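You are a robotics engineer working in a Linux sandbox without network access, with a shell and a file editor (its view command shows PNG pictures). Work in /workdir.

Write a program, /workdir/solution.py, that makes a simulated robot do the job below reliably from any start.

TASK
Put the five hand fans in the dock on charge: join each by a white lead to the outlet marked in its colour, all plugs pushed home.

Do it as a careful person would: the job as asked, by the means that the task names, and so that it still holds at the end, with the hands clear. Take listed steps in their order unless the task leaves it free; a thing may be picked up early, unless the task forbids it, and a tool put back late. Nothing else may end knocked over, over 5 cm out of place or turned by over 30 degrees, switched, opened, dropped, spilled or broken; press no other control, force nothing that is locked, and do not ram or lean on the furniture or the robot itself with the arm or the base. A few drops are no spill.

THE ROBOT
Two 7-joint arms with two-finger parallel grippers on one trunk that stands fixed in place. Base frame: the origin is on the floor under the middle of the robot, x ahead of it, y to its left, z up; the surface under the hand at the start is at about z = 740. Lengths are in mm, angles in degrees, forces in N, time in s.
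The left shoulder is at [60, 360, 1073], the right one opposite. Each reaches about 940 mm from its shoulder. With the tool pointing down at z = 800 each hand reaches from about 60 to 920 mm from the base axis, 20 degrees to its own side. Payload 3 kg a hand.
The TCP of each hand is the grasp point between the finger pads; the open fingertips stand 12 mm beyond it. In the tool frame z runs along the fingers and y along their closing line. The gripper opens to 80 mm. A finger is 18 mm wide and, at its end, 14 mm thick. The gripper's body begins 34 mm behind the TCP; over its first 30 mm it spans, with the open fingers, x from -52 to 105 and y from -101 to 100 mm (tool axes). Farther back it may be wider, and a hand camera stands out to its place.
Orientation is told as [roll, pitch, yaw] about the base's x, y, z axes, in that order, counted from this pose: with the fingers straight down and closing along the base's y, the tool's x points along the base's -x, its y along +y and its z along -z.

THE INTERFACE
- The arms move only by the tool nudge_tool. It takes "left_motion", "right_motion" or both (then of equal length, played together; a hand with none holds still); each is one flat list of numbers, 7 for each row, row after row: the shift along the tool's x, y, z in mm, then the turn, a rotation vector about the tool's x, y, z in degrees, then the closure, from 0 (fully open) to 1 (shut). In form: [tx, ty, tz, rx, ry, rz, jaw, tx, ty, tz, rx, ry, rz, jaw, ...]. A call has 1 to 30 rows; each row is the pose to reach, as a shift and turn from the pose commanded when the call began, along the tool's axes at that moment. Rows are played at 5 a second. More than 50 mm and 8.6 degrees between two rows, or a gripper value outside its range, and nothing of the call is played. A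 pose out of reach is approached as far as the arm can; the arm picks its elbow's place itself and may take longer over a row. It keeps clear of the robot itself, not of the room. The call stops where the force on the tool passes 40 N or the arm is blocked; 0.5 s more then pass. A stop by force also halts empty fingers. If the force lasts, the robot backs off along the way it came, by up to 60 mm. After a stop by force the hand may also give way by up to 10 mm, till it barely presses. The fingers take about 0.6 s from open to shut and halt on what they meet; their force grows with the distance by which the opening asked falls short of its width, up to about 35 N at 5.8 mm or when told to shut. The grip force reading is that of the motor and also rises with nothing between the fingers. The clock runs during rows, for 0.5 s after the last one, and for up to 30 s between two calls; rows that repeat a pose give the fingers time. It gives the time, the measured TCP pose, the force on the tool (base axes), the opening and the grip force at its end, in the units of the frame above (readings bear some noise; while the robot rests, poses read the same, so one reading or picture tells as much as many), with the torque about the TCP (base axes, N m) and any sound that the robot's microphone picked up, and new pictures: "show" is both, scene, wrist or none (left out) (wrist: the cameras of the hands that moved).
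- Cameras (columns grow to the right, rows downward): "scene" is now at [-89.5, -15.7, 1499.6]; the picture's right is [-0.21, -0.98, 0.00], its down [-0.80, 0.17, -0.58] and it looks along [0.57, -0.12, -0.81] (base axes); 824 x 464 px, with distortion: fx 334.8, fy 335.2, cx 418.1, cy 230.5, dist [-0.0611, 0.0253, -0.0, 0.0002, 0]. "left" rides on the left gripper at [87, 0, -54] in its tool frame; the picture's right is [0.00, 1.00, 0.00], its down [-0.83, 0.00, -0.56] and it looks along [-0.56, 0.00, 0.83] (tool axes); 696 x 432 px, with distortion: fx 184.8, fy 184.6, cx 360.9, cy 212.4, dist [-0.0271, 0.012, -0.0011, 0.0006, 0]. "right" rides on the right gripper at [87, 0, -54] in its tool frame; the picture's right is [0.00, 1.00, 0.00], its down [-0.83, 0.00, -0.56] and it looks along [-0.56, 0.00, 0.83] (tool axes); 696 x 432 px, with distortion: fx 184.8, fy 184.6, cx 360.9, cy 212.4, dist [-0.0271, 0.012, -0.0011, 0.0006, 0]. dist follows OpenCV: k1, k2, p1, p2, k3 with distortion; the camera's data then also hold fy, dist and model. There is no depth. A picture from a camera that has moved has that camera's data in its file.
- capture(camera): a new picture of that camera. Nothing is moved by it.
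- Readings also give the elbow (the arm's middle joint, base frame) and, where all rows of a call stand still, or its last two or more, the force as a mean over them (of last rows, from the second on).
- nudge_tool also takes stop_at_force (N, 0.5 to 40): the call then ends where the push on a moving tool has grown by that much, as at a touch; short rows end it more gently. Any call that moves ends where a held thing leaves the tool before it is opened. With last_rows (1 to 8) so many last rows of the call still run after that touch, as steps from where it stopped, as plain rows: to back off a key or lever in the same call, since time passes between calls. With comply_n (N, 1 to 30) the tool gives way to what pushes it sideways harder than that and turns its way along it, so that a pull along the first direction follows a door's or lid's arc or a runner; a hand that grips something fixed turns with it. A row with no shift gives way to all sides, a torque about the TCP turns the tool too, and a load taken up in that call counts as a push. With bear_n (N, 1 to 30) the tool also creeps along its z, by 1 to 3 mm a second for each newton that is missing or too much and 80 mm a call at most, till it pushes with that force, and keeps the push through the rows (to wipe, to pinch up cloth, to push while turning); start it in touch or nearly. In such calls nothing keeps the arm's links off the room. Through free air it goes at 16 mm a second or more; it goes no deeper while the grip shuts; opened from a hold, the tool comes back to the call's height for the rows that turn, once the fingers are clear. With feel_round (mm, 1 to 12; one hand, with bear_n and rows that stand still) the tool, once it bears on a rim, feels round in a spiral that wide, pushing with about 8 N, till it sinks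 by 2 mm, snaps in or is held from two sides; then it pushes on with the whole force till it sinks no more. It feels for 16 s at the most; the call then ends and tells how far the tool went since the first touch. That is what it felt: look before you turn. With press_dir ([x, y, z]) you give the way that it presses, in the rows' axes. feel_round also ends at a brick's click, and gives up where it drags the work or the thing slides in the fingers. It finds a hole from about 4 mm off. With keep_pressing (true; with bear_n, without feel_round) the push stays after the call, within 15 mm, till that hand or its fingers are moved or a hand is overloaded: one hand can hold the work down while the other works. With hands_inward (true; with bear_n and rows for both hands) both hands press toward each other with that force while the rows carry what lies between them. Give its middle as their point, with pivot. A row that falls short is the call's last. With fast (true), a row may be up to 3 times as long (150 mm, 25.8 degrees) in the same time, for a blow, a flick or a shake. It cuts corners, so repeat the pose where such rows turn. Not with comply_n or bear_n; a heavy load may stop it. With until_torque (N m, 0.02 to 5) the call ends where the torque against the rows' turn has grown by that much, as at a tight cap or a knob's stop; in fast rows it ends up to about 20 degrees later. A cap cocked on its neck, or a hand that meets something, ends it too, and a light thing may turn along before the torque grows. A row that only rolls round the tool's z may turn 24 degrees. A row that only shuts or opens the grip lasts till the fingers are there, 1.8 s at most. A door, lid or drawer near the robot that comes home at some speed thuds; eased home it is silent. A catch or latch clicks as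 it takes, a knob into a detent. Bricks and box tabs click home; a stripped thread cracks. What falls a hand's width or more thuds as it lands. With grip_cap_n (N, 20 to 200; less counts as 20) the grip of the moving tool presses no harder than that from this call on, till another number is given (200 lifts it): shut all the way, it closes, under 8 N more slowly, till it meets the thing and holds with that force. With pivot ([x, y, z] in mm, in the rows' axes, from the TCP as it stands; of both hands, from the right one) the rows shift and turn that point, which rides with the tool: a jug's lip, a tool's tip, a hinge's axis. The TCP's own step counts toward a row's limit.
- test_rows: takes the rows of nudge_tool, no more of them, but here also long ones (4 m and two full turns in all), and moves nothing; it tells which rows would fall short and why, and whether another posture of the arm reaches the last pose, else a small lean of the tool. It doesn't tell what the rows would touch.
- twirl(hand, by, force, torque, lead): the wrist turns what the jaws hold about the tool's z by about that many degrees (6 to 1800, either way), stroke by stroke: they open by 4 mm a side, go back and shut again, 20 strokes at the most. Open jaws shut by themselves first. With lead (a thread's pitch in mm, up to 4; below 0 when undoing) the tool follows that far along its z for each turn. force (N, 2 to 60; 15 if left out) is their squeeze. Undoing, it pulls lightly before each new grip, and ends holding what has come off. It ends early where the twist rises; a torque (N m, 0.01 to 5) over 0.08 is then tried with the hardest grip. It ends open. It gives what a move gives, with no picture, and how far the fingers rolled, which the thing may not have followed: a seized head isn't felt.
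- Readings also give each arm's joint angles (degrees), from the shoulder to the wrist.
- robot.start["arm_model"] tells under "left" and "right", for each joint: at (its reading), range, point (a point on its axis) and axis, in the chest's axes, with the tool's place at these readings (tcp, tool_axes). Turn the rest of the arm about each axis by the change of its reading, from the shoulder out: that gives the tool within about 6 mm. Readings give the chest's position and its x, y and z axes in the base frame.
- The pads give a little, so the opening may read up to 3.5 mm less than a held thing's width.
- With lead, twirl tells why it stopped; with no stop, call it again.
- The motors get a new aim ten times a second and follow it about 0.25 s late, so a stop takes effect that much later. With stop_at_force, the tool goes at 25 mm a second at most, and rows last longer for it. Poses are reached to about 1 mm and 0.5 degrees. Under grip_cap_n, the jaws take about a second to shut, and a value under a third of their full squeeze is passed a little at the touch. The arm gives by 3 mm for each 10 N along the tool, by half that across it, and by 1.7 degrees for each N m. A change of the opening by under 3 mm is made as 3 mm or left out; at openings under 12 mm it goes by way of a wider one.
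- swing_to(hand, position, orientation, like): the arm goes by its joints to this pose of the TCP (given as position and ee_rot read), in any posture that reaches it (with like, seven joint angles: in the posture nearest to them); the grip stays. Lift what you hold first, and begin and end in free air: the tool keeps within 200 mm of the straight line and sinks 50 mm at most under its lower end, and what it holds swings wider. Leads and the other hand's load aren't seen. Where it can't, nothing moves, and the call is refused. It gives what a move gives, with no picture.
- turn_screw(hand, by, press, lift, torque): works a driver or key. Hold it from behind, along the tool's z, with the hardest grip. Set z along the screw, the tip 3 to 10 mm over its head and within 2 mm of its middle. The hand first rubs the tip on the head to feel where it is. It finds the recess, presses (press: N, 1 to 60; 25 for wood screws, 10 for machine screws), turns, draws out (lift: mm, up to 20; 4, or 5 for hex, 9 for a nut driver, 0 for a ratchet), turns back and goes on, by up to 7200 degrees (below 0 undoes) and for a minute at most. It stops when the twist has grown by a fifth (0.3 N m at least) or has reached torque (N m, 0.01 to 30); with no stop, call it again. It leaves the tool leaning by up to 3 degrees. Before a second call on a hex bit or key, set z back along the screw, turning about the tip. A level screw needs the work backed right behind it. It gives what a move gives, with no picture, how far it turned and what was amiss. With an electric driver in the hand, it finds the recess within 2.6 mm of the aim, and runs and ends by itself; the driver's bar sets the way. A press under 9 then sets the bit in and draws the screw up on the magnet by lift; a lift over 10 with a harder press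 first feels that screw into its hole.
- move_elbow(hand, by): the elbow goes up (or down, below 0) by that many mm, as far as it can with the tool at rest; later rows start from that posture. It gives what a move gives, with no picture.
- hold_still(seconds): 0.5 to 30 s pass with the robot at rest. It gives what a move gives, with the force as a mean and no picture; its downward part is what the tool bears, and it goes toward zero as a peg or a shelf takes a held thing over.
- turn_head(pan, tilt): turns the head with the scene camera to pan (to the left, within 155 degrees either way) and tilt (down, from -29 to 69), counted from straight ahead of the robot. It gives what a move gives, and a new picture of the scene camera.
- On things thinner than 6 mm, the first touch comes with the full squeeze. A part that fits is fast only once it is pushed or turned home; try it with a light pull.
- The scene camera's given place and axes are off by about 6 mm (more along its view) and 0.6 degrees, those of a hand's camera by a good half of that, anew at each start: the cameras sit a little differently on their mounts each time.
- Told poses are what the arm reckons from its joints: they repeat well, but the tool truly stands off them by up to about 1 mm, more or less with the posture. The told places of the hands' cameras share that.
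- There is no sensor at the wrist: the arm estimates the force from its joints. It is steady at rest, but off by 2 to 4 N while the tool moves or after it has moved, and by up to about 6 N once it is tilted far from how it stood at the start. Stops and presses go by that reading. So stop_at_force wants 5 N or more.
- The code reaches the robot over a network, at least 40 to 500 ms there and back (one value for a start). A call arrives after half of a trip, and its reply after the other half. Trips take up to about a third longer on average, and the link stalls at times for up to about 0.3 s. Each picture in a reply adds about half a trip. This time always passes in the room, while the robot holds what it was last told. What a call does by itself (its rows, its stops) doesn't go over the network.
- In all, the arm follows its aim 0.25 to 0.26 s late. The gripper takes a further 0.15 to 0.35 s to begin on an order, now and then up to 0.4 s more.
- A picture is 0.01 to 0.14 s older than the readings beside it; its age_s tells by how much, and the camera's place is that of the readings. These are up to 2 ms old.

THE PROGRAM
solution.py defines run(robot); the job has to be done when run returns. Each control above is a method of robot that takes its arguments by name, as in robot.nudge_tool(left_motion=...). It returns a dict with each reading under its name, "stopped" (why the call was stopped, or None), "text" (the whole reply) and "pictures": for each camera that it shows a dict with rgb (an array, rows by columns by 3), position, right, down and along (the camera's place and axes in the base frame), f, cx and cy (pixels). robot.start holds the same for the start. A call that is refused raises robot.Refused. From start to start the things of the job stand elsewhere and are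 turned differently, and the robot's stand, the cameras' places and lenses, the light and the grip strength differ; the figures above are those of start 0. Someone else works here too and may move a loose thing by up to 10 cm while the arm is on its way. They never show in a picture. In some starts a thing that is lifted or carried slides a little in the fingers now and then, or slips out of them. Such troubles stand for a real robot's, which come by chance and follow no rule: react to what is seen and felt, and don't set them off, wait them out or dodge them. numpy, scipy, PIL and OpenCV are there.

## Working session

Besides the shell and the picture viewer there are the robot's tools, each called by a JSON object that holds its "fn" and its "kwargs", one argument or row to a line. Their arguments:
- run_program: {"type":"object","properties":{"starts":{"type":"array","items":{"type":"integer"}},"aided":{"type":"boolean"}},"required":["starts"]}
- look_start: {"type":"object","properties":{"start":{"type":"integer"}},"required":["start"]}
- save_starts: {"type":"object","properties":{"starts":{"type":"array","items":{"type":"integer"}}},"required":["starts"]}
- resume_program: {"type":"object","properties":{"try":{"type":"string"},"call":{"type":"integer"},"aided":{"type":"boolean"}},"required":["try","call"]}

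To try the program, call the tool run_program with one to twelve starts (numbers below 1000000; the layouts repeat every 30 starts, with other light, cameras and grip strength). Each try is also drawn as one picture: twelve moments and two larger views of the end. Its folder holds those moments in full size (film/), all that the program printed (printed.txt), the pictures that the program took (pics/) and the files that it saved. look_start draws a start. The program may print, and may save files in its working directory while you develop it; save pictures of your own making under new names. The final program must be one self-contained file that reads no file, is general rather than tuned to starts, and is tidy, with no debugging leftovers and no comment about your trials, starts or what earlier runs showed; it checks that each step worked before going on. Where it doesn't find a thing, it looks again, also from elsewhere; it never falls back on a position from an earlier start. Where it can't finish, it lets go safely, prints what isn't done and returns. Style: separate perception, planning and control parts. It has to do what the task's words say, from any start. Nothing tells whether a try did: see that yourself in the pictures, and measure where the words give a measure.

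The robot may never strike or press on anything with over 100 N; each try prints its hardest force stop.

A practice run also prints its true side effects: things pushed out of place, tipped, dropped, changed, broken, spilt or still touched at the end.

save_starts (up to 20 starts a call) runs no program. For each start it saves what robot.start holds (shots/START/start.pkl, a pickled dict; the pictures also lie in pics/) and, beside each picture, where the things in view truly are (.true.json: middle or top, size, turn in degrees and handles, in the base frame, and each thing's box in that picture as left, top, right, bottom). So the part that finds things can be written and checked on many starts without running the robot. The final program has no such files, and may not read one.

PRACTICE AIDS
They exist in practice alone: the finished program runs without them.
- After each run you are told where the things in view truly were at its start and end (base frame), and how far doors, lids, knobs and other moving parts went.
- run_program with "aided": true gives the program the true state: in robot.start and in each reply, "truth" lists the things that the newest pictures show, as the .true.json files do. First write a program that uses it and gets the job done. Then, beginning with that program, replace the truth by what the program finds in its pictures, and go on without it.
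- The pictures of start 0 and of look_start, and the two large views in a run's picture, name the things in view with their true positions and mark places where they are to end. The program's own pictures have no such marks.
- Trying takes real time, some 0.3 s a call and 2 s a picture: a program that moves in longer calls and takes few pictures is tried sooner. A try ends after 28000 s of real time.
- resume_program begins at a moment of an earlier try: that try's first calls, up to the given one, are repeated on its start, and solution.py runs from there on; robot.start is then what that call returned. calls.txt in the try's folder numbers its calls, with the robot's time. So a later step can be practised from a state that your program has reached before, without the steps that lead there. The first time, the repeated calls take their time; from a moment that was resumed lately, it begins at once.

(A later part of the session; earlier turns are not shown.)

```bash
cd /workdir; ls; wc -l src/*.py; cat src/a_base.py src/b_view.py
```

```text
a1.py
a2.py
build.py
cal16.pkl
d1.py
d10.py
d11.py
d12.py
d13.py
d14.py
d15.py
d16.py
d2.py
d3.py
d4.py
d5.py
d6.py
d7.py
d8.py
d9.py
dbg.py
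dev.py
ed.py
exp1.py
lg.py
lib0.py
lib1.py
log.txt
mont.py
pics
res.py
runs
shots
sol_dev.py
solution.py
src
src_023
src_031
start0
t_cal.py
t_cord.py
t_dock.py
t_fin.py
t_geo.py
t_id.py
t_plug.py
t_sur.py
t_teth.py
tile.py
v
vv.py
x1.py
x2.py
  148 src/a_base.py
   82 src/b_view.py
  165 src/c_dock.py
  199 src/d_plug.py
  244 src/e_table.py
   65 src/e_trail.py
  317 src/f_plan.py
  133 src/g_ctl.py
  541 src/h_job.py
 1894 total
"""Put five hand fans on charge: join each to the outlet of its colour with a white lead.

Parts: shapes of things, perception, planning, control, and the job itself.
Lengths are in mm, angles in degrees, forces in N; points are in the base frame.
"""
import copy
import itertools
import re
from dataclasses import dataclass, replace
from functools import cached_property, lru_cache

import cv2
import numpy as np
from scipy import ndimage, sparse
from scipy.linalg import block_diag
from scipy.optimize import least_squares, linear_sum_assignment
from scipy.sparse.csgraph import dijkstra
from scipy.spatial.transform import Rotation


# ============================================================================
# Geometry and the shapes of things
# ============================================================================

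UP = np.array([0.0, 0.0, 1.0])
SIDE = {"left": 1, "right": -1}
TOOL_DOWN = np.diag([-1.0, 1.0, -1.0])
CAMERA_IN_TOOL = np.array([87.0, 0.0, -54.0])
CAMERA_DOWN_TILT = -34.0     # tool tilt at which the wrist camera looks straight down
FULL_OPENING = 80.0

# The dock's frame: origin on top of the hub at its middle outlet, x toward the fans, y along the rows.
ROW = np.arange(2, -3, -1)
OUTLET_PITCH, FAN_PITCH = 45.0, 110.0
HUB_HEIGHT, PLATE_HEIGHT = 34.0, 8.0
LABEL_X, LABEL_SIZE = -21.0, (13.0, 33.0)
RIM_SIZE = (6.2, 13.6)
SOCKET_X, SOCKET_Z, SOCKET_SIZE = 117.0, 6.5, (3.3, 9.0)
# Boxes round the hub, the plate, and each fan's loop, handle, cradle and head.
DOCK_BOXES = [((-29, -120, -HUB_HEIGHT), (28, 120, 1)), ((26, -296, -HUB_HEIGHT), (240, 296, PLATE_HEIGHT - HUB_HEIGHT))]
DOCK_BOXES += [((x0, k * FAN_PITCH - half, -HUB_HEIGHT), (x1, k * FAN_PITCH + half, top)) for k in ROW
               for x0, x1, half, top in ((29, 52, 17, 4), (50, 130, 18, 9), (54, 81, 27, -7), (127, 226, 52, 17))]
CORD_LENGTH, CORD_RADIUS = 350.0, 2.0


def rounded_bar(start, end, width, thickness, radius):
    angles = np.radians(np.arange(15, 360, 30))
    y = np.sign(np.cos(angles)) * (width / 2 - radius) + 1.03 * radius * np.cos(angles)
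    z = np.sign(np.sin(angles)) * (thickness / 2 - radius) + 1.03 * radius * np.sin(angles)
    return np.array([(x, a, b) for x in (start, end) for a, b in zip(y, z)])


@dataclass(frozen=True)
class PlugShape:
    """Length, width and thickness of the metal tip and of the body; length and width of the cord's sleeve."""
    name: str
    tip: tuple
    body: tuple
    sleeve: tuple

    @property
    def length(self):
        return self.tip[0] + self.body[0] + self.sleeve[0]

    @cached_property
    def parts(self):
        """Corners of tip, body and sleeve in the plug's frame: x toward the tip, y across its width."""
        front = self.length / 2
        neck, back = front - self.tip[0], self.sleeve[0] - front
        return [rounded_bar(neck, front, *self.tip[1:], 0.6), rounded_bar(back, neck, *self.body[1:], 1.8),
                rounded_bar(-front, back, self.sleeve[1], self.sleeve[1], self.sleeve[1] / 2)]


LARGE = PlugShape("large", (9.0, 12.0, 4.5), (28.0, 17.0, 9.0), (9.0, 7.0))
SMALL = PlugShape("small", (7.0, 8.3, 2.5), (24.0, 13.0, 7.5), (9.0, 6.0))


def vec(*values):
    return np.array(values, float)


def unit(v):
    return np.asarray(v, float) / np.linalg.norm(v)


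def turn(*rotvec):
    return Rotation.from_rotvec(rotvec, degrees=True).as_matrix()


def rotvec_of(matrix):
    return Rotation.from_matrix(matrix).as_rotvec(degrees=True)


def wrap(angle):
    return (angle + 180.0) % 360.0 - 180.0


def heading(v):
    return np.degrees(np.arctan2(v[1], v[0]))


def direction(angle):
    return vec(np.cos(np.radians(angle)), np.sin(np.radians(angle)), 0.0)


def box_corners(low, high):
    return np.array(list(itertools.product(*zip(low, high))), float)


def tool_axes(yaw=0.0, tilt=0.0, roll=0.0):
    """Fingers down, then swung forward by tilt (the camera's side goes low), sideways by roll, and turned by yaw."""
    return Rotation.from_euler("yxz", (-tilt, roll, yaw), degrees=True).as_matrix() @ TOOL_DOWN


@dataclass
class Pose:
    p: np.ndarray
    R: np.ndarray

    def apply(self, points):
        return self.p + np.asarray(points, float) @ self.R.T

    def local(self, points):
        return (np.asarray(points, float) - self.p) @ self.R

    def __matmul__(self, other):
        return Pose(self.apply(other.p), self.R @ other.R)

    def inverse(self):
        return Pose(-self.p @ self.R, self.R.T)

    def shifted(self, shift):
        return Pose(self.p + shift, self.R)

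    def nudged(self, change):
        """Shifted by change[:3] along, and turned by change[3:] about, its own axes."""
        return Pose(self.apply(change[:3]), self.R @ turn(*change[3:]))


def finger_hulls(opening):
    """Convex pieces of both fingers, in tool axes."""
    sections = [(12, 9, 0, 14), (-4, 9, 0, 15), (-16, 11, 4, 27), (-34, 13, 6, 34)]
    hulls = []
    for side in (1, -1):
        rings = [[(sx * x, side * (opening / 2 + y), z) for sx in (1, -1) for y in (inner, outer)]
                 for z, x, inner, outer in sections]
        hulls += [np.array(a + b, float) for a, b in zip(rings, rings[1:])]
    return hulls


# ============================================================================
# Perception: pictures
# ============================================================================

class View:
    """A picture with its camera's pose (axes right, down, along) and the state of the hand that took it."""

    def __init__(self, picture, mount=np.zeros(6), tool=None, opening=None):
        self.rgb = picture["rgb"].astype(np.float32)
        self.whiteness = cv2.GaussianBlur(np.log(self.rgb.min(2) + 30), (0, 0), 0.5)
        u, _, vt = np.linalg.svd(np.column_stack([picture["right"], picture["down"], picture["along"]]))
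        self.told = Pose(np.array(picture["position"], float), u @ vt)
        self.camera = self.told.nudged(mount)
        self.focal = vec(picture["f"], picture.get("fy", picture["f"]))
        self.centre = vec(picture["cx"], picture["cy"])
        self.dist = np.array(picture.get("dist", np.zeros(5)), float)
        self.tool, self.opening = tool, opening
        self.clear = np.ones(self.rgb.shape[:2], np.float32)
        self.clear[[0, 1, -2, -1]] = self.clear[:, [0, 1, -2, -1]] = 0
        if tool is not None:
            self._mask_hand()

    @cached_property
    def white_level(self):
        return np.percentile(self.whiteness[self.clear > 0], 99.5)

    def _mask_hand(self):
        hidden = np.zeros(self.clear.shape, np.uint8)
        for hull in finger_hulls(self.opening):
            cv2.fillConvexPoly(hidden, cv2.convexHull(self.project(self.tool.apply(hull)).astype(np.int32)), 1)
        rim = self.project(self.tool.apply([(24, y, -34) for y in np.linspace(-102, 102, 15)]))
        hidden[int(rim[:, 1].min()):] = 1
        self.clear[cv2.dilate(hidden, np.ones((9, 9), np.uint8)) > 0] = 0

    def without(self, boxes):
        """This view with what these boxes (each as its eight corners) cover marked as hidden."""
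        view = copy.copy(self)
        view.clear = self.clear.copy()
        for corners in boxes:
            rim = (corners[:, None, None] + (corners - corners[:, None])[:, :, None]
                   * np.linspace(0, 1, 12)[:, None]).reshape(-1, 3)
            rim = rim[self.camera.local(rim)[:, 2] > 0.25 * np.linalg.norm(rim - self.camera.p, axis=1)]
            if len(rim) > 2:
                cv2.fillConvexPoly(view.clear, cv2.convexHull(self.project(rim).astype(np.int32)), 0)
        return view

    def project(self, points, camera=None):
        local = (camera or self.camera).local(points)
        depth = np.maximum(local[..., 2], 1e-3)
        x, y = np.clip(local[..., 0] / depth, -3, 3), np.clip(local[..., 1] / depth, -3, 3)
        k1, k2, p1, p2, k3 = self.dist
        r2 = x * x + y * y
        k = 1 + r2 * (k1 + r2 * (k2 + r2 * k3))
        return self.centre + self.focal * np.stack([x * k + 2 * p1 * x * y + p2 * (r2 + 2 * x * x),
                                                    y * k + 2 * p2 * x * y + p1 * (r2 + 2 * y * y)], -1)

    def sample(self, points, image=None, smooth=cv2.INTER_LINEAR):
        """The picture's (or another image's) values where these points appear."""
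        pixels = self.project(points).astype(np.float32)
        grid = pixels if pixels.ndim == 3 else pixels.reshape(1, -1, 2)
        values = cv2.remap(self.rgb if image is None else image, grid, None, smooth)
        return values if pixels.ndim == 3 else values[0]

    def sees(self, points):
        return self.sample(points, self.clear) > 0.99


def plane_grid(frame, xs, ys, z=0.0):
    """Points of a frame's plane z, as an image with x along the rows and y along the columns."""
    x, y = np.meshgrid(xs, ys, indexing="ij")
    return frame.apply(np.stack([x, y, np.full(x.shape, z)], -1))


def peak(score):
    """Place of a map's maximum, to a fraction of a cell, or None if it lies on the border."""
    i, j = np.unravel_index(np.argmax(score), score.shape)
    if not (0 < i < score.shape[0] - 1 and 0 < j < score.shape[1] - 1):
        return None
    shift = lambda a, b, c: 0.5 * (a - c) / min(a - 2 * b + c, -1e-9)
    return vec(i + shift(*score[i - 1:i + 2, j]), j + shift(*score[i, j - 1:j + 2]))
```

```bash
cd /workdir; cat src/g_ctl.py src/f_plan.py
```

```text
# ============================================================================
# Control
# ============================================================================

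class Setback(Exception):
    """A step didn't work out; the job looks again and goes on from what it finds."""


class Arm:
    """One arm with its gripper and camera."""

    def __init__(self, robot, hand):
        self.robot, self.hand, self.side = robot, hand, SIDE[hand]
        self.reply = robot.start
        self.mount = np.zeros(6)
        self.dock = None
        self.sounds = []
        self.opening = min(self.width, FULL_OPENING)
        self.station = Station(np.zeros(3))
        self._adopt_pose()

    @property
    def pose(self):
        angles = Rotation.from_euler("xyz", self.reply[self.hand + "_ee_rot"], degrees=True)
        return Pose(vec(*self.reply[self.hand + "_position"]), angles.as_matrix() @ TOOL_DOWN)

    @property
    def width(self):
        return self.reply[self.hand + "_grip_width"]

    @property
    def force(self):
        return vec(*self.reply[self.hand + "_contact_force"])

    @property
    def contorted(self):
        joints = self.reply[self.hand + "_joint angles"]
        return abs(joints[2]) > 65 or abs(joints[0]) > 100

    def _adopt_pose(self):
        """Count from the measured pose, as the robot does after a stop."""
        self.aim = self.pose
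        pitch, roll, yaw = Rotation.from_matrix(self.aim.R @ TOOL_DOWN).as_euler("yxz", degrees=True)
        self.station = Station(self.aim.p, self.station.yaw + wrap(yaw - self.station.yaw), -pitch, roll)

    def _note(self, reply):
        self.reply = reply
        for line in reply["text"].splitlines():
            if line.startswith("heard"):
                self.sounds += re.findall(r"snap|pop|thud", line)
        debug_reply(self, reply)  #DBG

    def _path(self, stations, step, angle):
        path, here = [], self.station
        for goal in stations:
            swing = np.linalg.norm(goal.angles - here.angles)
            count = max(1, int(np.ceil(max(np.linalg.norm(goal.p - here.p) / step, swing / angle))))
            path += [here.toward(goal, (k + 1) / count) for k in range(count)]
            here = goal
        return path

    def _rows(self, path):
        closure = 1 - self.opening / FULL_OPENING
        rows = [(*self.aim.local(s.p), *rotvec_of(self.aim.R.T @ s.pose.R), closure) for s in path]
        return {self.hand + "_motion": [float(value) for row in rows for value in row]}

    def can_follow(self, *stations):
        for step, angle in ((100, 25), (200, 45), (400, 90)):
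            path = self._path(stations, step, angle)
            if len(path) <= 30:
                try:
                    return "fall short" not in self.robot.test_rows(**self._rows(path))["text"]
                except self.robot.Refused:
                    break
        return False

    def move(self, *stations, step=40.0, rest=1, **options):
        """Go through these stations. Returns why the move ended early, or None."""
        path = self._path(stations, step, 7.5)
        path += path[-1:] * rest
        for start in range(0, len(path), 20):
            part = path[start:start + 20]
            try:
                self._note(self.robot.nudge_tool(**self._rows(part), **options))
            except self.robot.Refused as refusal:
                self._adopt_pose()
                return str(refusal)
            self.station, self.aim = part[-1], part[-1].pose
            short = "out of reach" in self.reply["text"] or np.linalg.norm(self.pose.p - self.aim.p) > 12
            if self.reply["stopped"] or short or "bear_n" in options:
                self._adopt_pose()
                return self.reply["stopped"] or ("out of reach" if short else None)
        return None

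    def go(self, *stations, **options):
        """A move that has to get through."""
        why = self.move(*stations, **options)
        if why:
            debug("stopped", why[:90], self.force)  #DBG
            raise Setback(f"the {self.hand} arm didn't get through")

    def close_in(self, target, heights, **options):
        """Come down over a target by stages, each making up for what the arm missed sideways in the last."""
        offset = np.zeros(3)
        for height in heights:
            self.go(target.shifted(height * UP + offset), step=14, **options)
            offset = offset + np.clip(0.9 * (target.p - self.pose.p) * (1, 1, 0), -2, 2)
        return target.shifted(offset)

    def grip(self, opening):
        self.opening = opening
        self.move(self.station, rest=2)
        return self.width

    def look(self):
        reply = self.robot.capture(camera=self.hand)
        view = View(reply["pictures"][self.hand], self.mount, self.pose, self.width)
        debug_view(self, reply, view)  #DBG
        return view

    def reset_posture(self):
        """Swing to the posture in the middle of the joints' ranges, where the hand stands."""
        place = self.station.p
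        like = [-self.side * heading(place - (60, 360 * self.side, 0)), -20, 0, 145, 0, 58, 0]
        try:
            self._note(self.robot.swing_to(hand=self.hand, position=[float(v) for v in place],
                                           orientation=[0.0, 0.0, 0.0], like=[float(v) for v in like]))
        except self.robot.Refused:
            return
        self.station = Station(place)
        self._adopt_pose()


# ============================================================================
# Planning
# ============================================================================

# A plug is taken with the hand leaning back over its cord, and put in with the hand leaning forward.
GRASP_TILT = -48.0
GRASP_BACK = {LARGE: 6.0, SMALL: 7.0}      # how far behind the plug's middle the TCP goes
CLEAN = 7.0                                # a grasp that costs less has a good hold and takes no cord with it
TRAVEL_HEIGHT = 140.0                      # of the TCP over the table
TETHER_REACH = 278.0                       # how far from one plugged end the other may be laid down

SAFE_X = -95.0                             # a large plug that lies nearer to the dock would be dragged against it


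@dataclass
class Station:
    """A pose of the TCP. The yaw isn't wrapped, so it tells which way round the wrist goes."""
    p: np.ndarray
    yaw: float = 0.0
    tilt: float = 0.0
    roll: float = 0.0

    @property
    def angles(self):
        return vec(self.yaw, self.tilt, self.roll)

    @property
    def pose(self):
        return Pose(self.p, tool_axes(*self.angles))

    def shifted(self, shift):
        return replace(self, p=self.p + shift)

    def at_height(self, z):
        return replace(self, p=vec(self.p[0], self.p[1], z))

    def toward(self, other, share):
        return Station(self.p + share * (other.p - self.p), *(self.angles + share * (other.angles - self.angles)))

    def following(self, before, after):
        """This station, moved over the table as a plug is from one pose to another."""
        swing = wrap(heading(after.R[:, 0]) - heading(before.R[:, 0]))
        return Station(after.p + turn(0, 0, swing) @ (self.p - before.p), self.yaw + swing, self.tilt).at_height(self.p[2])


def camera_station(place, yaw=0.0, tilt=CAMERA_DOWN_TILT):
    return Station(place - tool_axes(yaw, tilt) @ CAMERA_IN_TOOL, yaw, tilt)


def wrist_yaw(hand, yaw):
    """The equal yaw that lies in this wrist's range."""
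    return SIDE[hand] * ((SIDE[hand] * yaw + 215) % 360 - 215)


def fingertip_depth(tilt):
    """How far the fingers' lowest edge lies below the TCP."""
    return 12 * np.cos(np.radians(tilt)) + 9 * abs(np.sin(np.radians(tilt)))


@lru_cache
def hand_points(opening, shut_to=None):
    """Points on the underside of the hand, with the fingers' way from this opening to a narrower one."""
    inside = (opening if shut_to is None else shut_to + 3) / 2
    fingers = [(x, side * y, z) for side in (1, -1) for z, half, inner, outer in
               ((12, 9, 0, 14), (8, 9, 0, 14.5), (2, 9, 0, 15), (-4, 9, 0, 15), (-10, 10, 2, 21), (-16, 11, 4, 27),
                (-25, 12, 5, 31))
               for x in np.linspace(-half, half, 5) for y in np.linspace(inside + inner, opening / 2 + outer, 6)]
    body = [(x, y, z) for y in np.linspace(-106, 106, 28)
            for x, z in ((0, -32), (-23, -32), (23, -32), (-32, -42), (32, -42), (-34, -62), (34, -62))]
    block = [(x, y, z) for y in np.linspace(-27, 27, 9) for x, z in ((-42, -43), (-52, -43), (-52, -52), (-53, -65),
                                                                     (-54, -80), (-47, -110), (-47, -135))]
    camera = [(x, y, z) for y in (-18, 0, 18) for x, z in ((55, -52), (74, -50), (91, -44), (110, -66))]
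    return np.array(fingers + body + block + camera, float)


def obstacles(dock, holes):
    """Boxes, in the dock's frame, round the dock and the plugs that stand in these holes."""
    return DOCK_BOXES + [(p - (9, 12, 0), p + (9, 12, 48)) for p in map(dock.frame.local, holes)]


class Relief:
    """Heights over the table of all that is in the hand's way when it goes for one plug, or for a cord."""

    def __init__(self, survey, leads, plug=None, with_own_cord=True):
        self.survey, self.table = survey, survey.dock.table
        self.heights = np.where(survey.white > 0.6, 2 * CORD_RADIUS, -np.inf).astype(np.float32)
        if plug:
            self._stroke([plug.tail - 6 * plug.axis, plug.pose.p + 17 * plug.axis], plug.shape.body[1] + 9, -np.inf)
        for lead in sorted(leads, key=lambda lead: plug not in lead.plugs):
            if lead.cord is not None and plug not in lead.plugs:
                self._stroke(lead.cord, 2, 2 * CORD_RADIUS)
            elif lead.cord is not None and not with_own_cord:
                near, far = np.array_split(lead.cord if plug is lead.small else lead.cord[::-1], 2)
                self._stroke(near, 11, -np.inf)
                self._stroke(far, 4, 2 * CORD_RADIUS)
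        for other in survey.plugs:
            if other is not plug:
                self._stroke(other.spine(7)[1:-1], other.shape.body[1] - 3, 2 * other.pose.p[2] - other.lowest
                             - self.table + 1)
        x, y = np.meshgrid(survey.XS, survey.YS, indexing="ij")
        for low, high in survey.boxes:
            inside = (x > low[0] - 2) & (x < high[0] + 2) & (y > low[1] - 2) & (y < high[1] + 2)
            self.heights[inside] = np.maximum(self.heights[inside], high[2] + HUB_HEIGHT + 1.5)

    def _stroke(self, points, width, height):
        mask = np.zeros(self.heights.shape, np.uint8)
        line = np.column_stack(self.survey.cell(np.array(points))[::-1]).astype(np.int32)
        cv2.polylines(mask, [line], False, 1, int(round(width / Survey.CELL)))
        self.heights[mask > 0] = height

    def blockage(self, points):
        """Per set of points: (how many touch cords alone, how deep the deepest lies in something taller)."""
        heights = self.heights[self.survey.cell(points)]
        depth = heights - (points[..., 2] - self.table)
        tall = heights > 2 * CORD_RADIUS
        return ((depth > 0) & ~tall).sum(-1), np.where(tall, np.maximum(depth, 0), 0).max(-1)


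@dataclass
class Grasp:
    station: Station
    opening: float
    cost: float = 0.0
    slack: float = 0.0      # for a grasp on a cord, how much of it lies between the fingers and the plug


def leaning_station(hand, plug, table, askew=0.0):
    """Where the hand takes a plug so that it can put it in. The fingers straighten a plug that lies askew."""
    yaw = heading(plug.axis) + 180 + askew
    place = plug.pose.p + GRASP_BACK[plug.shape] * direction(yaw)
    return Station(vec(place[0], place[1], table + fingertip_depth(GRASP_TILT)), wrist_yaw(hand, yaw), GRASP_TILT)


def leaning_grasp(hand, plug, relief):
    """The leaning grasp, if the plug lies flat on bare table and the hand has room; else None."""
    width = plug.shape.body[1]
    bed = lying(plug.shape, plug.pose.p, heading(plug.axis), relief.table - 3).apply(
        [(x, side * (width / 2 + y), 0) for x in range(-16, 23, 3) for y in (2, 4, 6) for side in (1, -1)])
    if plug.roll > 15 or abs(plug.pitch) > 6 or plug.lowest > relief.table + 2.5 or relief.blockage(bed)[0] > 2:
        return None
    for askew, gap in ((0, 5), (0, 3), (8, 5), (-8, 5)):
        station = leaning_station(hand, plug, relief.table, askew)
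        cords, depth = relief.blockage(station.pose.apply(hand_points(width + 2 * gap, width)))
        if cords < 3 and depth == 0 and -130 < SIDE[hand] * station.yaw < 125:
            return Grasp(station, width + 2 * gap)
    return None


def faces_tip(station, plug):
    """Whether the camera is on the side of the plug's tip, as in the leaning grasp."""
    return direction(station.yaw) @ plug.axis < 0


def upright_grasps(hand, plug, relief, leans=(0, -15, 15)):
    """Grasps from above that have room, best first. Those that touch no cord cost less than CLEAN."""
    grasps, width = [], plug.shape.body[2 if plug.on_edge else 1]
    for along, rise, flip, lean, gap in itertools.product((0, -5, 5, -10, 10), (1.2, 4.3), (180, 0), leans, (5, 3)):
        place = plug.pose.p + along * plug.axis
        height = max(relief.table, place[2] - plug.shape.body[2] / 2 - 2) + rise + fingertip_depth(lean)
        station = Station(vec(place[0], place[1], height), wrist_yaw(hand, heading(plug.axis) + flip), lean)
        cords, depth = relief.blockage(station.pose.apply(hand_points(width + 2 * gap, width)))
        if depth == 0:
            cost = min(cords, 12) + 0.1 * cords + 0.15 * abs(along) + 2.5 * (rise - 1.2) + 0.08 * abs(lean)
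            grasps.append(Grasp(station, width + 2 * gap, cost + 0.5 * (5 - gap)))
    return sorted(grasps, key=lambda grasp: grasp.cost + CLEAN / 2 * (not faces_tip(grasp.station, plug)))


def cord_grasps(hand, cord, evidence, relief, edge):
    """Grasps from above on a cord, given from its plug on, that have room and take nothing else; best first."""
    grasps, local = [], relief.survey.dock.frame.local(cord)
    for k in range(1, len(cord) - 2):
        way, height = unit(cord[k + 2] - cord[k - 1]), cord[k, 2] - relief.table
        if evidence[max(k - 2, 0):k + 3].mean() < 0.55 or abs(way[2]) > 0.9 or local[k, 0] < edge + 14:
            continue
        for swing, overlap, opening in itertools.product((0, -25, 25, 180, 155, 205), (9, 4.5, 0.5), (22, 13)):
            tips = max(height - overlap, 0.0) if height > 7 else 0.0
            station = Station(vec(*cord[k, :2], relief.table + tips + fingertip_depth(0)),
                              wrist_yaw(hand, heading(way) + swing))
            cords, depth = relief.blockage(station.pose.apply(hand_points(opening, 8.0)))
            if depth == 0 and cords < 3:
                cost = (0.1 * k * CORD_STEP + 0.1 * abs(wrap(2 * swing)) + 0.02 * abs(station.yaw) + 2 * cords
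                        + 0.7 * (9 - overlap) + 3 * (opening < 20) * (1 + (height > 7)) + 4 * (local[k, 0] > 10))
                grasps.append(Grasp(station, opening, cost, (k + 1) * CORD_STEP))
    return sorted(grasps, key=lambda grasp: grasp.cost)


def hauling_way(hand, grasp, plug, way, place, relief, tether):
    """Stations by which a plug is lifted on its cord, which runs this way in the fingers, and laid down at a place.

    None if the cord's other end would be pulled."""
    start, axis, hang = grasp.station, place.R[:, 0], grasp.slack + plug.shape.length
    yaw = start.yaw + np.clip(wrap(heading(-axis) - heading(way)), -70, 70)
    yaw = yaw if wrist_yaw(hand, yaw) == yaw else start.yaw
    tip = vec(*(place.p + axis * plug.shape.length / 2)[:2], relief.table + fingertip_depth(0))
    below = np.vstack([np.linspace(a, b, 30) for a, b in ((plug.pose.p, start.p), (start.p, tip))])
    height = min(hang, 130.0) + max(relief.blockage(np.column_stack([below[:, :2], np.full(60, relief.table)]))[1], 0)
    laying = [Station(tip - back * axis + up * UP, yaw) for back, up in
              ((18, height), (18, 0.8 * min(hang, 130.0)), (0.65 * hang, 0.45 * min(hang, 130.0)), (0.95 * hang, 5.0))]
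    for k, station in enumerate(laying):
        depth = relief.blockage(station.pose.apply(hand_points(grasp.opening + 8)))[1]
        laying[k] = station.shifted((depth + 8) * (depth > 0) * UP)
    stations = [start.at_height(max(laying[0].p[2], start.p[2] + 20))] + laying
    if tether is None or all(np.linalg.norm(s.p - tether - 35 * UP) < CORD_LENGTH - 45 - grasp.slack for s in stations):
        return stations
    return None


def leaning_over(start, goal, table):
    """Stations by which the fingers, on both sides of a plug, go from an upright grasp to the leaning one."""
    stations = [start.toward(replace(goal, yaw=start.yaw), share) for share in np.linspace(0, 1, 8)[1:]]
    return [station.at_height(table + fingertip_depth(station.tilt) + 2.0) for station in stations]


def scrapes(hand, plug, relief):
    """Strokes of a fingertip's edge that draw a flat plug out to where it can be grasped, best first.

    Each is (station, shift)."""
    width, top, options = plug.shape.body[1], 2 * plug.pose.p[2] - plug.lowest, []
    track = [(x, y, 0) for x in np.linspace(-0.4, 0.45, 10) * plug.shape.length for y in np.linspace(0, 1, 10)]
    for yaw, length in itertools.product(heading(plug.axis) + vec(90, -90), (14, 22, 30)):
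        shift = -length * direction(yaw)
        swept = vec(*plug.pose.p[:2], relief.table + 1) + np.array(track) @ [
            direction(heading(plug.axis)), shift * (1 + (width / 2 + 3) / length), UP]
        cords, depth = relief.blockage(swept)
        grasps = [upright_grasps(hand, Plug(plug.shape, plug.pose.shifted(shift * (1 + error / length))), relief, (0,))
                  for error in (-3, 1)]
        cost = 0.1 * length + np.mean([min([grasp.cost for grasp in some], default=np.inf) for some in grasps])
        if depth > 0 or cost > CLEAN + 3:
            continue
        for tilt, beyond, along in itertools.product((30, 24, 18), (2.0, 0.5, -1.0), (0, 7, -7)):
            edge = plug.pose.p + (width / 2 + beyond) * direction(yaw) + along * plug.axis
            edge[2] = top - 3.2
            start = Station(edge - tool_axes(yaw, tilt) @ (9, 0, 12), wrist_yaw(hand, yaw), tilt)
            hull = start.pose.apply(hand_points(3.0)) + np.linspace(0, 1, 4)[:, None, None] * shift
            if relief.blockage(hull.reshape(-1, 3))[1] == 0:
                options.append((cost + 0.3 * cords - 1.5 * beyond + 0.15 * abs(along) - 0.05 * tilt
                                + 0.01 * abs(start.yaw), start, shift))
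    return [option[1:] for option in sorted(options, key=lambda option: option[0])]


def bearing(dock, socket, points):
    """The direction from a socket to these points: 0 toward the table's front, more than 0 to the left."""
    local = dock.frame.local(points) - dock.frame.local(socket)
    return np.degrees(np.arctan2(local[..., 1], -local[..., 0]))


def resting_places(hand, plug, lead, relief, span, hole, avoid, reach=TETHER_REACH):
    """(cost, pose), best first, in which a plug could be laid on bare table with room for the hand to lean over.

    span is the range of x in the dock's frame; avoid lists (point, radius) of places to keep away from. A cord that
    is pushed back, kinked or turned far would spring or twist."""
    dock, shape, tether = relief.survey.dock, plug.shape, lead.socket
    anchor = tether if lead.cord is None else lead.cord[len(lead.cord) // 2]
    anchor = plug.tail - 150 * plug.axis if anchor is None else anchor
    spots = plane_grid(dock.frame, np.arange(*span, 10.0), np.arange(-450, 451, 15.0), -HUB_HEIGHT)
    spots = spots.reshape(-1, 3)
    spots = spots[relief.survey.known[relief.survey.cell(spots)] & (SIDE[hand] * spots[:, 1] > -270)]
    if tether is not None:
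        spots = spots[np.linalg.norm(spots - tether, axis=1) < reach]
    distance = np.linalg.norm(spots - plug.pose.p, axis=1)
    penalty = (0.1 * distance + 0.3 * np.maximum(distance - 150, 0) + 0.4 * np.maximum(abs(spots - hole)[:, 1] - 250, 0)
               + sum(20.0 * (np.linalg.norm(spots - point, axis=1) < radius) for point, radius in avoid))
    if tether is None:
        penalty += 0.25 * np.maximum(np.linalg.norm(plug.pose.p - anchor) - np.linalg.norm(spots - anchor, axis=1), 0)
        penalty += (shape is LARGE) * np.maximum(dock.frame.local(spots)[:, 0] - SAFE_X + 25, 0)
        penalty += 30 * plug.on_edge * (distance < 60)
    elif plug.on_edge:      # an arch of cord that leans to one side twists it; drawn taut to the other side, it doesn't
        wanted = -np.copysign(25, bearing(dock, tether, plug.pose.p))
        penalty += 3 * abs(bearing(dock, tether, spots) - wanted) + reach - np.linalg.norm(spots - tether, axis=1)
    else:
        penalty += 0.6 * np.maximum(abs(bearing(dock, tether, spots)) - 20, 0)
    bed = plane_grid(Pose(vec(0, 0, 0.5), np.eye(3)), np.arange(-30, 30, 3.5), np.arange(-30, 31, 3.5)).reshape(-1, 3)
    hull, options = hand_points(shape.body[1] + 12) * (1, 1.02, 1), []
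    for yaw in SIDE[hand] * np.arange(-105, 106, 15):
        model = Plug(shape, lying(shape, (0, 0), yaw + 180, 0))
        leaning = leaning_station(hand, model, 0).shifted(-3 * model.axis)
        points = np.vstack([bed @ model.pose.R.T, leaning.pose.apply(hull),
                            Station(vec(0, 0, 13), yaw).pose.apply(hull)])
        cords, depth = relief.blockage(spots[:, None] + points[points[:, 2] < 90])
        trailing = anchor - (spots - 25 * model.axis)
        kink = abs(wrap(np.degrees(np.arctan2(trailing[:, 1], trailing[:, 0])) - yaw))
        swing = abs(wrap(yaw + 180 - heading(plug.axis)))
        shoulder = np.linalg.norm((spots - 130 * model.axis - (60, 360 * SIDE[hand], 0))[:, :2], axis=1)
        cost = (penalty + 4 * np.minimum(cords, 10) + 0.5 * cords + 100 * (depth > 0) + 5 * depth
                + 0.08 * swing + 0.5 * max(swing - 50, 0) * (not plug.on_edge)
                + 0.3 * np.maximum(kink - 25, 0) + 0.03 * abs(yaw) + 0.2 * max(SIDE[hand] * yaw - 75, 0)
                + 0.5 * np.maximum(shoulder - 630, 0) + 0.5 * np.maximum(300 - shoulder, 0))
        options += [(cost[i], lying(shape, spots[i], yaw + 180, relief.table)) for i in np.argsort(cost)[:2]]
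    return sorted(options, key=lambda option: option[0])


def insertion_station(hole, held, dock, height, tilt=None):
    """The station at which the held plug (given in tool axes) stands upright with its tip this high over a hole."""
    if tilt is None:
        tilt = 90 - np.degrees(np.arctan2(held.axis[2], held.axis[0]))
    tip = held.pose.p + held.axis * held.shape.length / 2
    return Station(hole + height * UP - tool_axes(dock.yaw, tilt) @ tip, dock.yaw, tilt)


def next_fan(fans, dock):
    """Middle fans first, and none whose large plug would stand where the camera must go for a later one."""
    def blocks(fan):
        outlet = ROW[dock.outlet_of_fan[fan]] * OUTLET_PITCH
        return any(abs(outlet - ROW[other] * FAN_PITCH) < 30 for other in fans if other != fan)
    return min(fans, key=lambda fan: (blocks(fan), abs(ROW[fan]), fan))


def lead_for(fan, fans, leads, dock):
    """Of the leads that fall to this fan's side when all are shared out along the row, the one farthest in front."""
    places = dock.frame.local([lead.middle for lead in leads])
    doubts = [(lead.doubt + 150 * (len(lead.plugs) < 2)) ** 2 for lead in leads]
    cost = (places[:, 1] - FAN_PITCH * ROW[fans, None]) ** 2 + doubts
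    cost[fans.index(fan)] -= 1e7
    shares = [j for i, j in zip(*linear_sum_assignment(cost)) if np.sign(ROW[fans[i]]) == np.sign(ROW[fan])]
    return leads[min(shares, key=lambda j: dock.frame.local([plug.pose.p for plug in leads[j].plugs])[:, 0].mean())]
```

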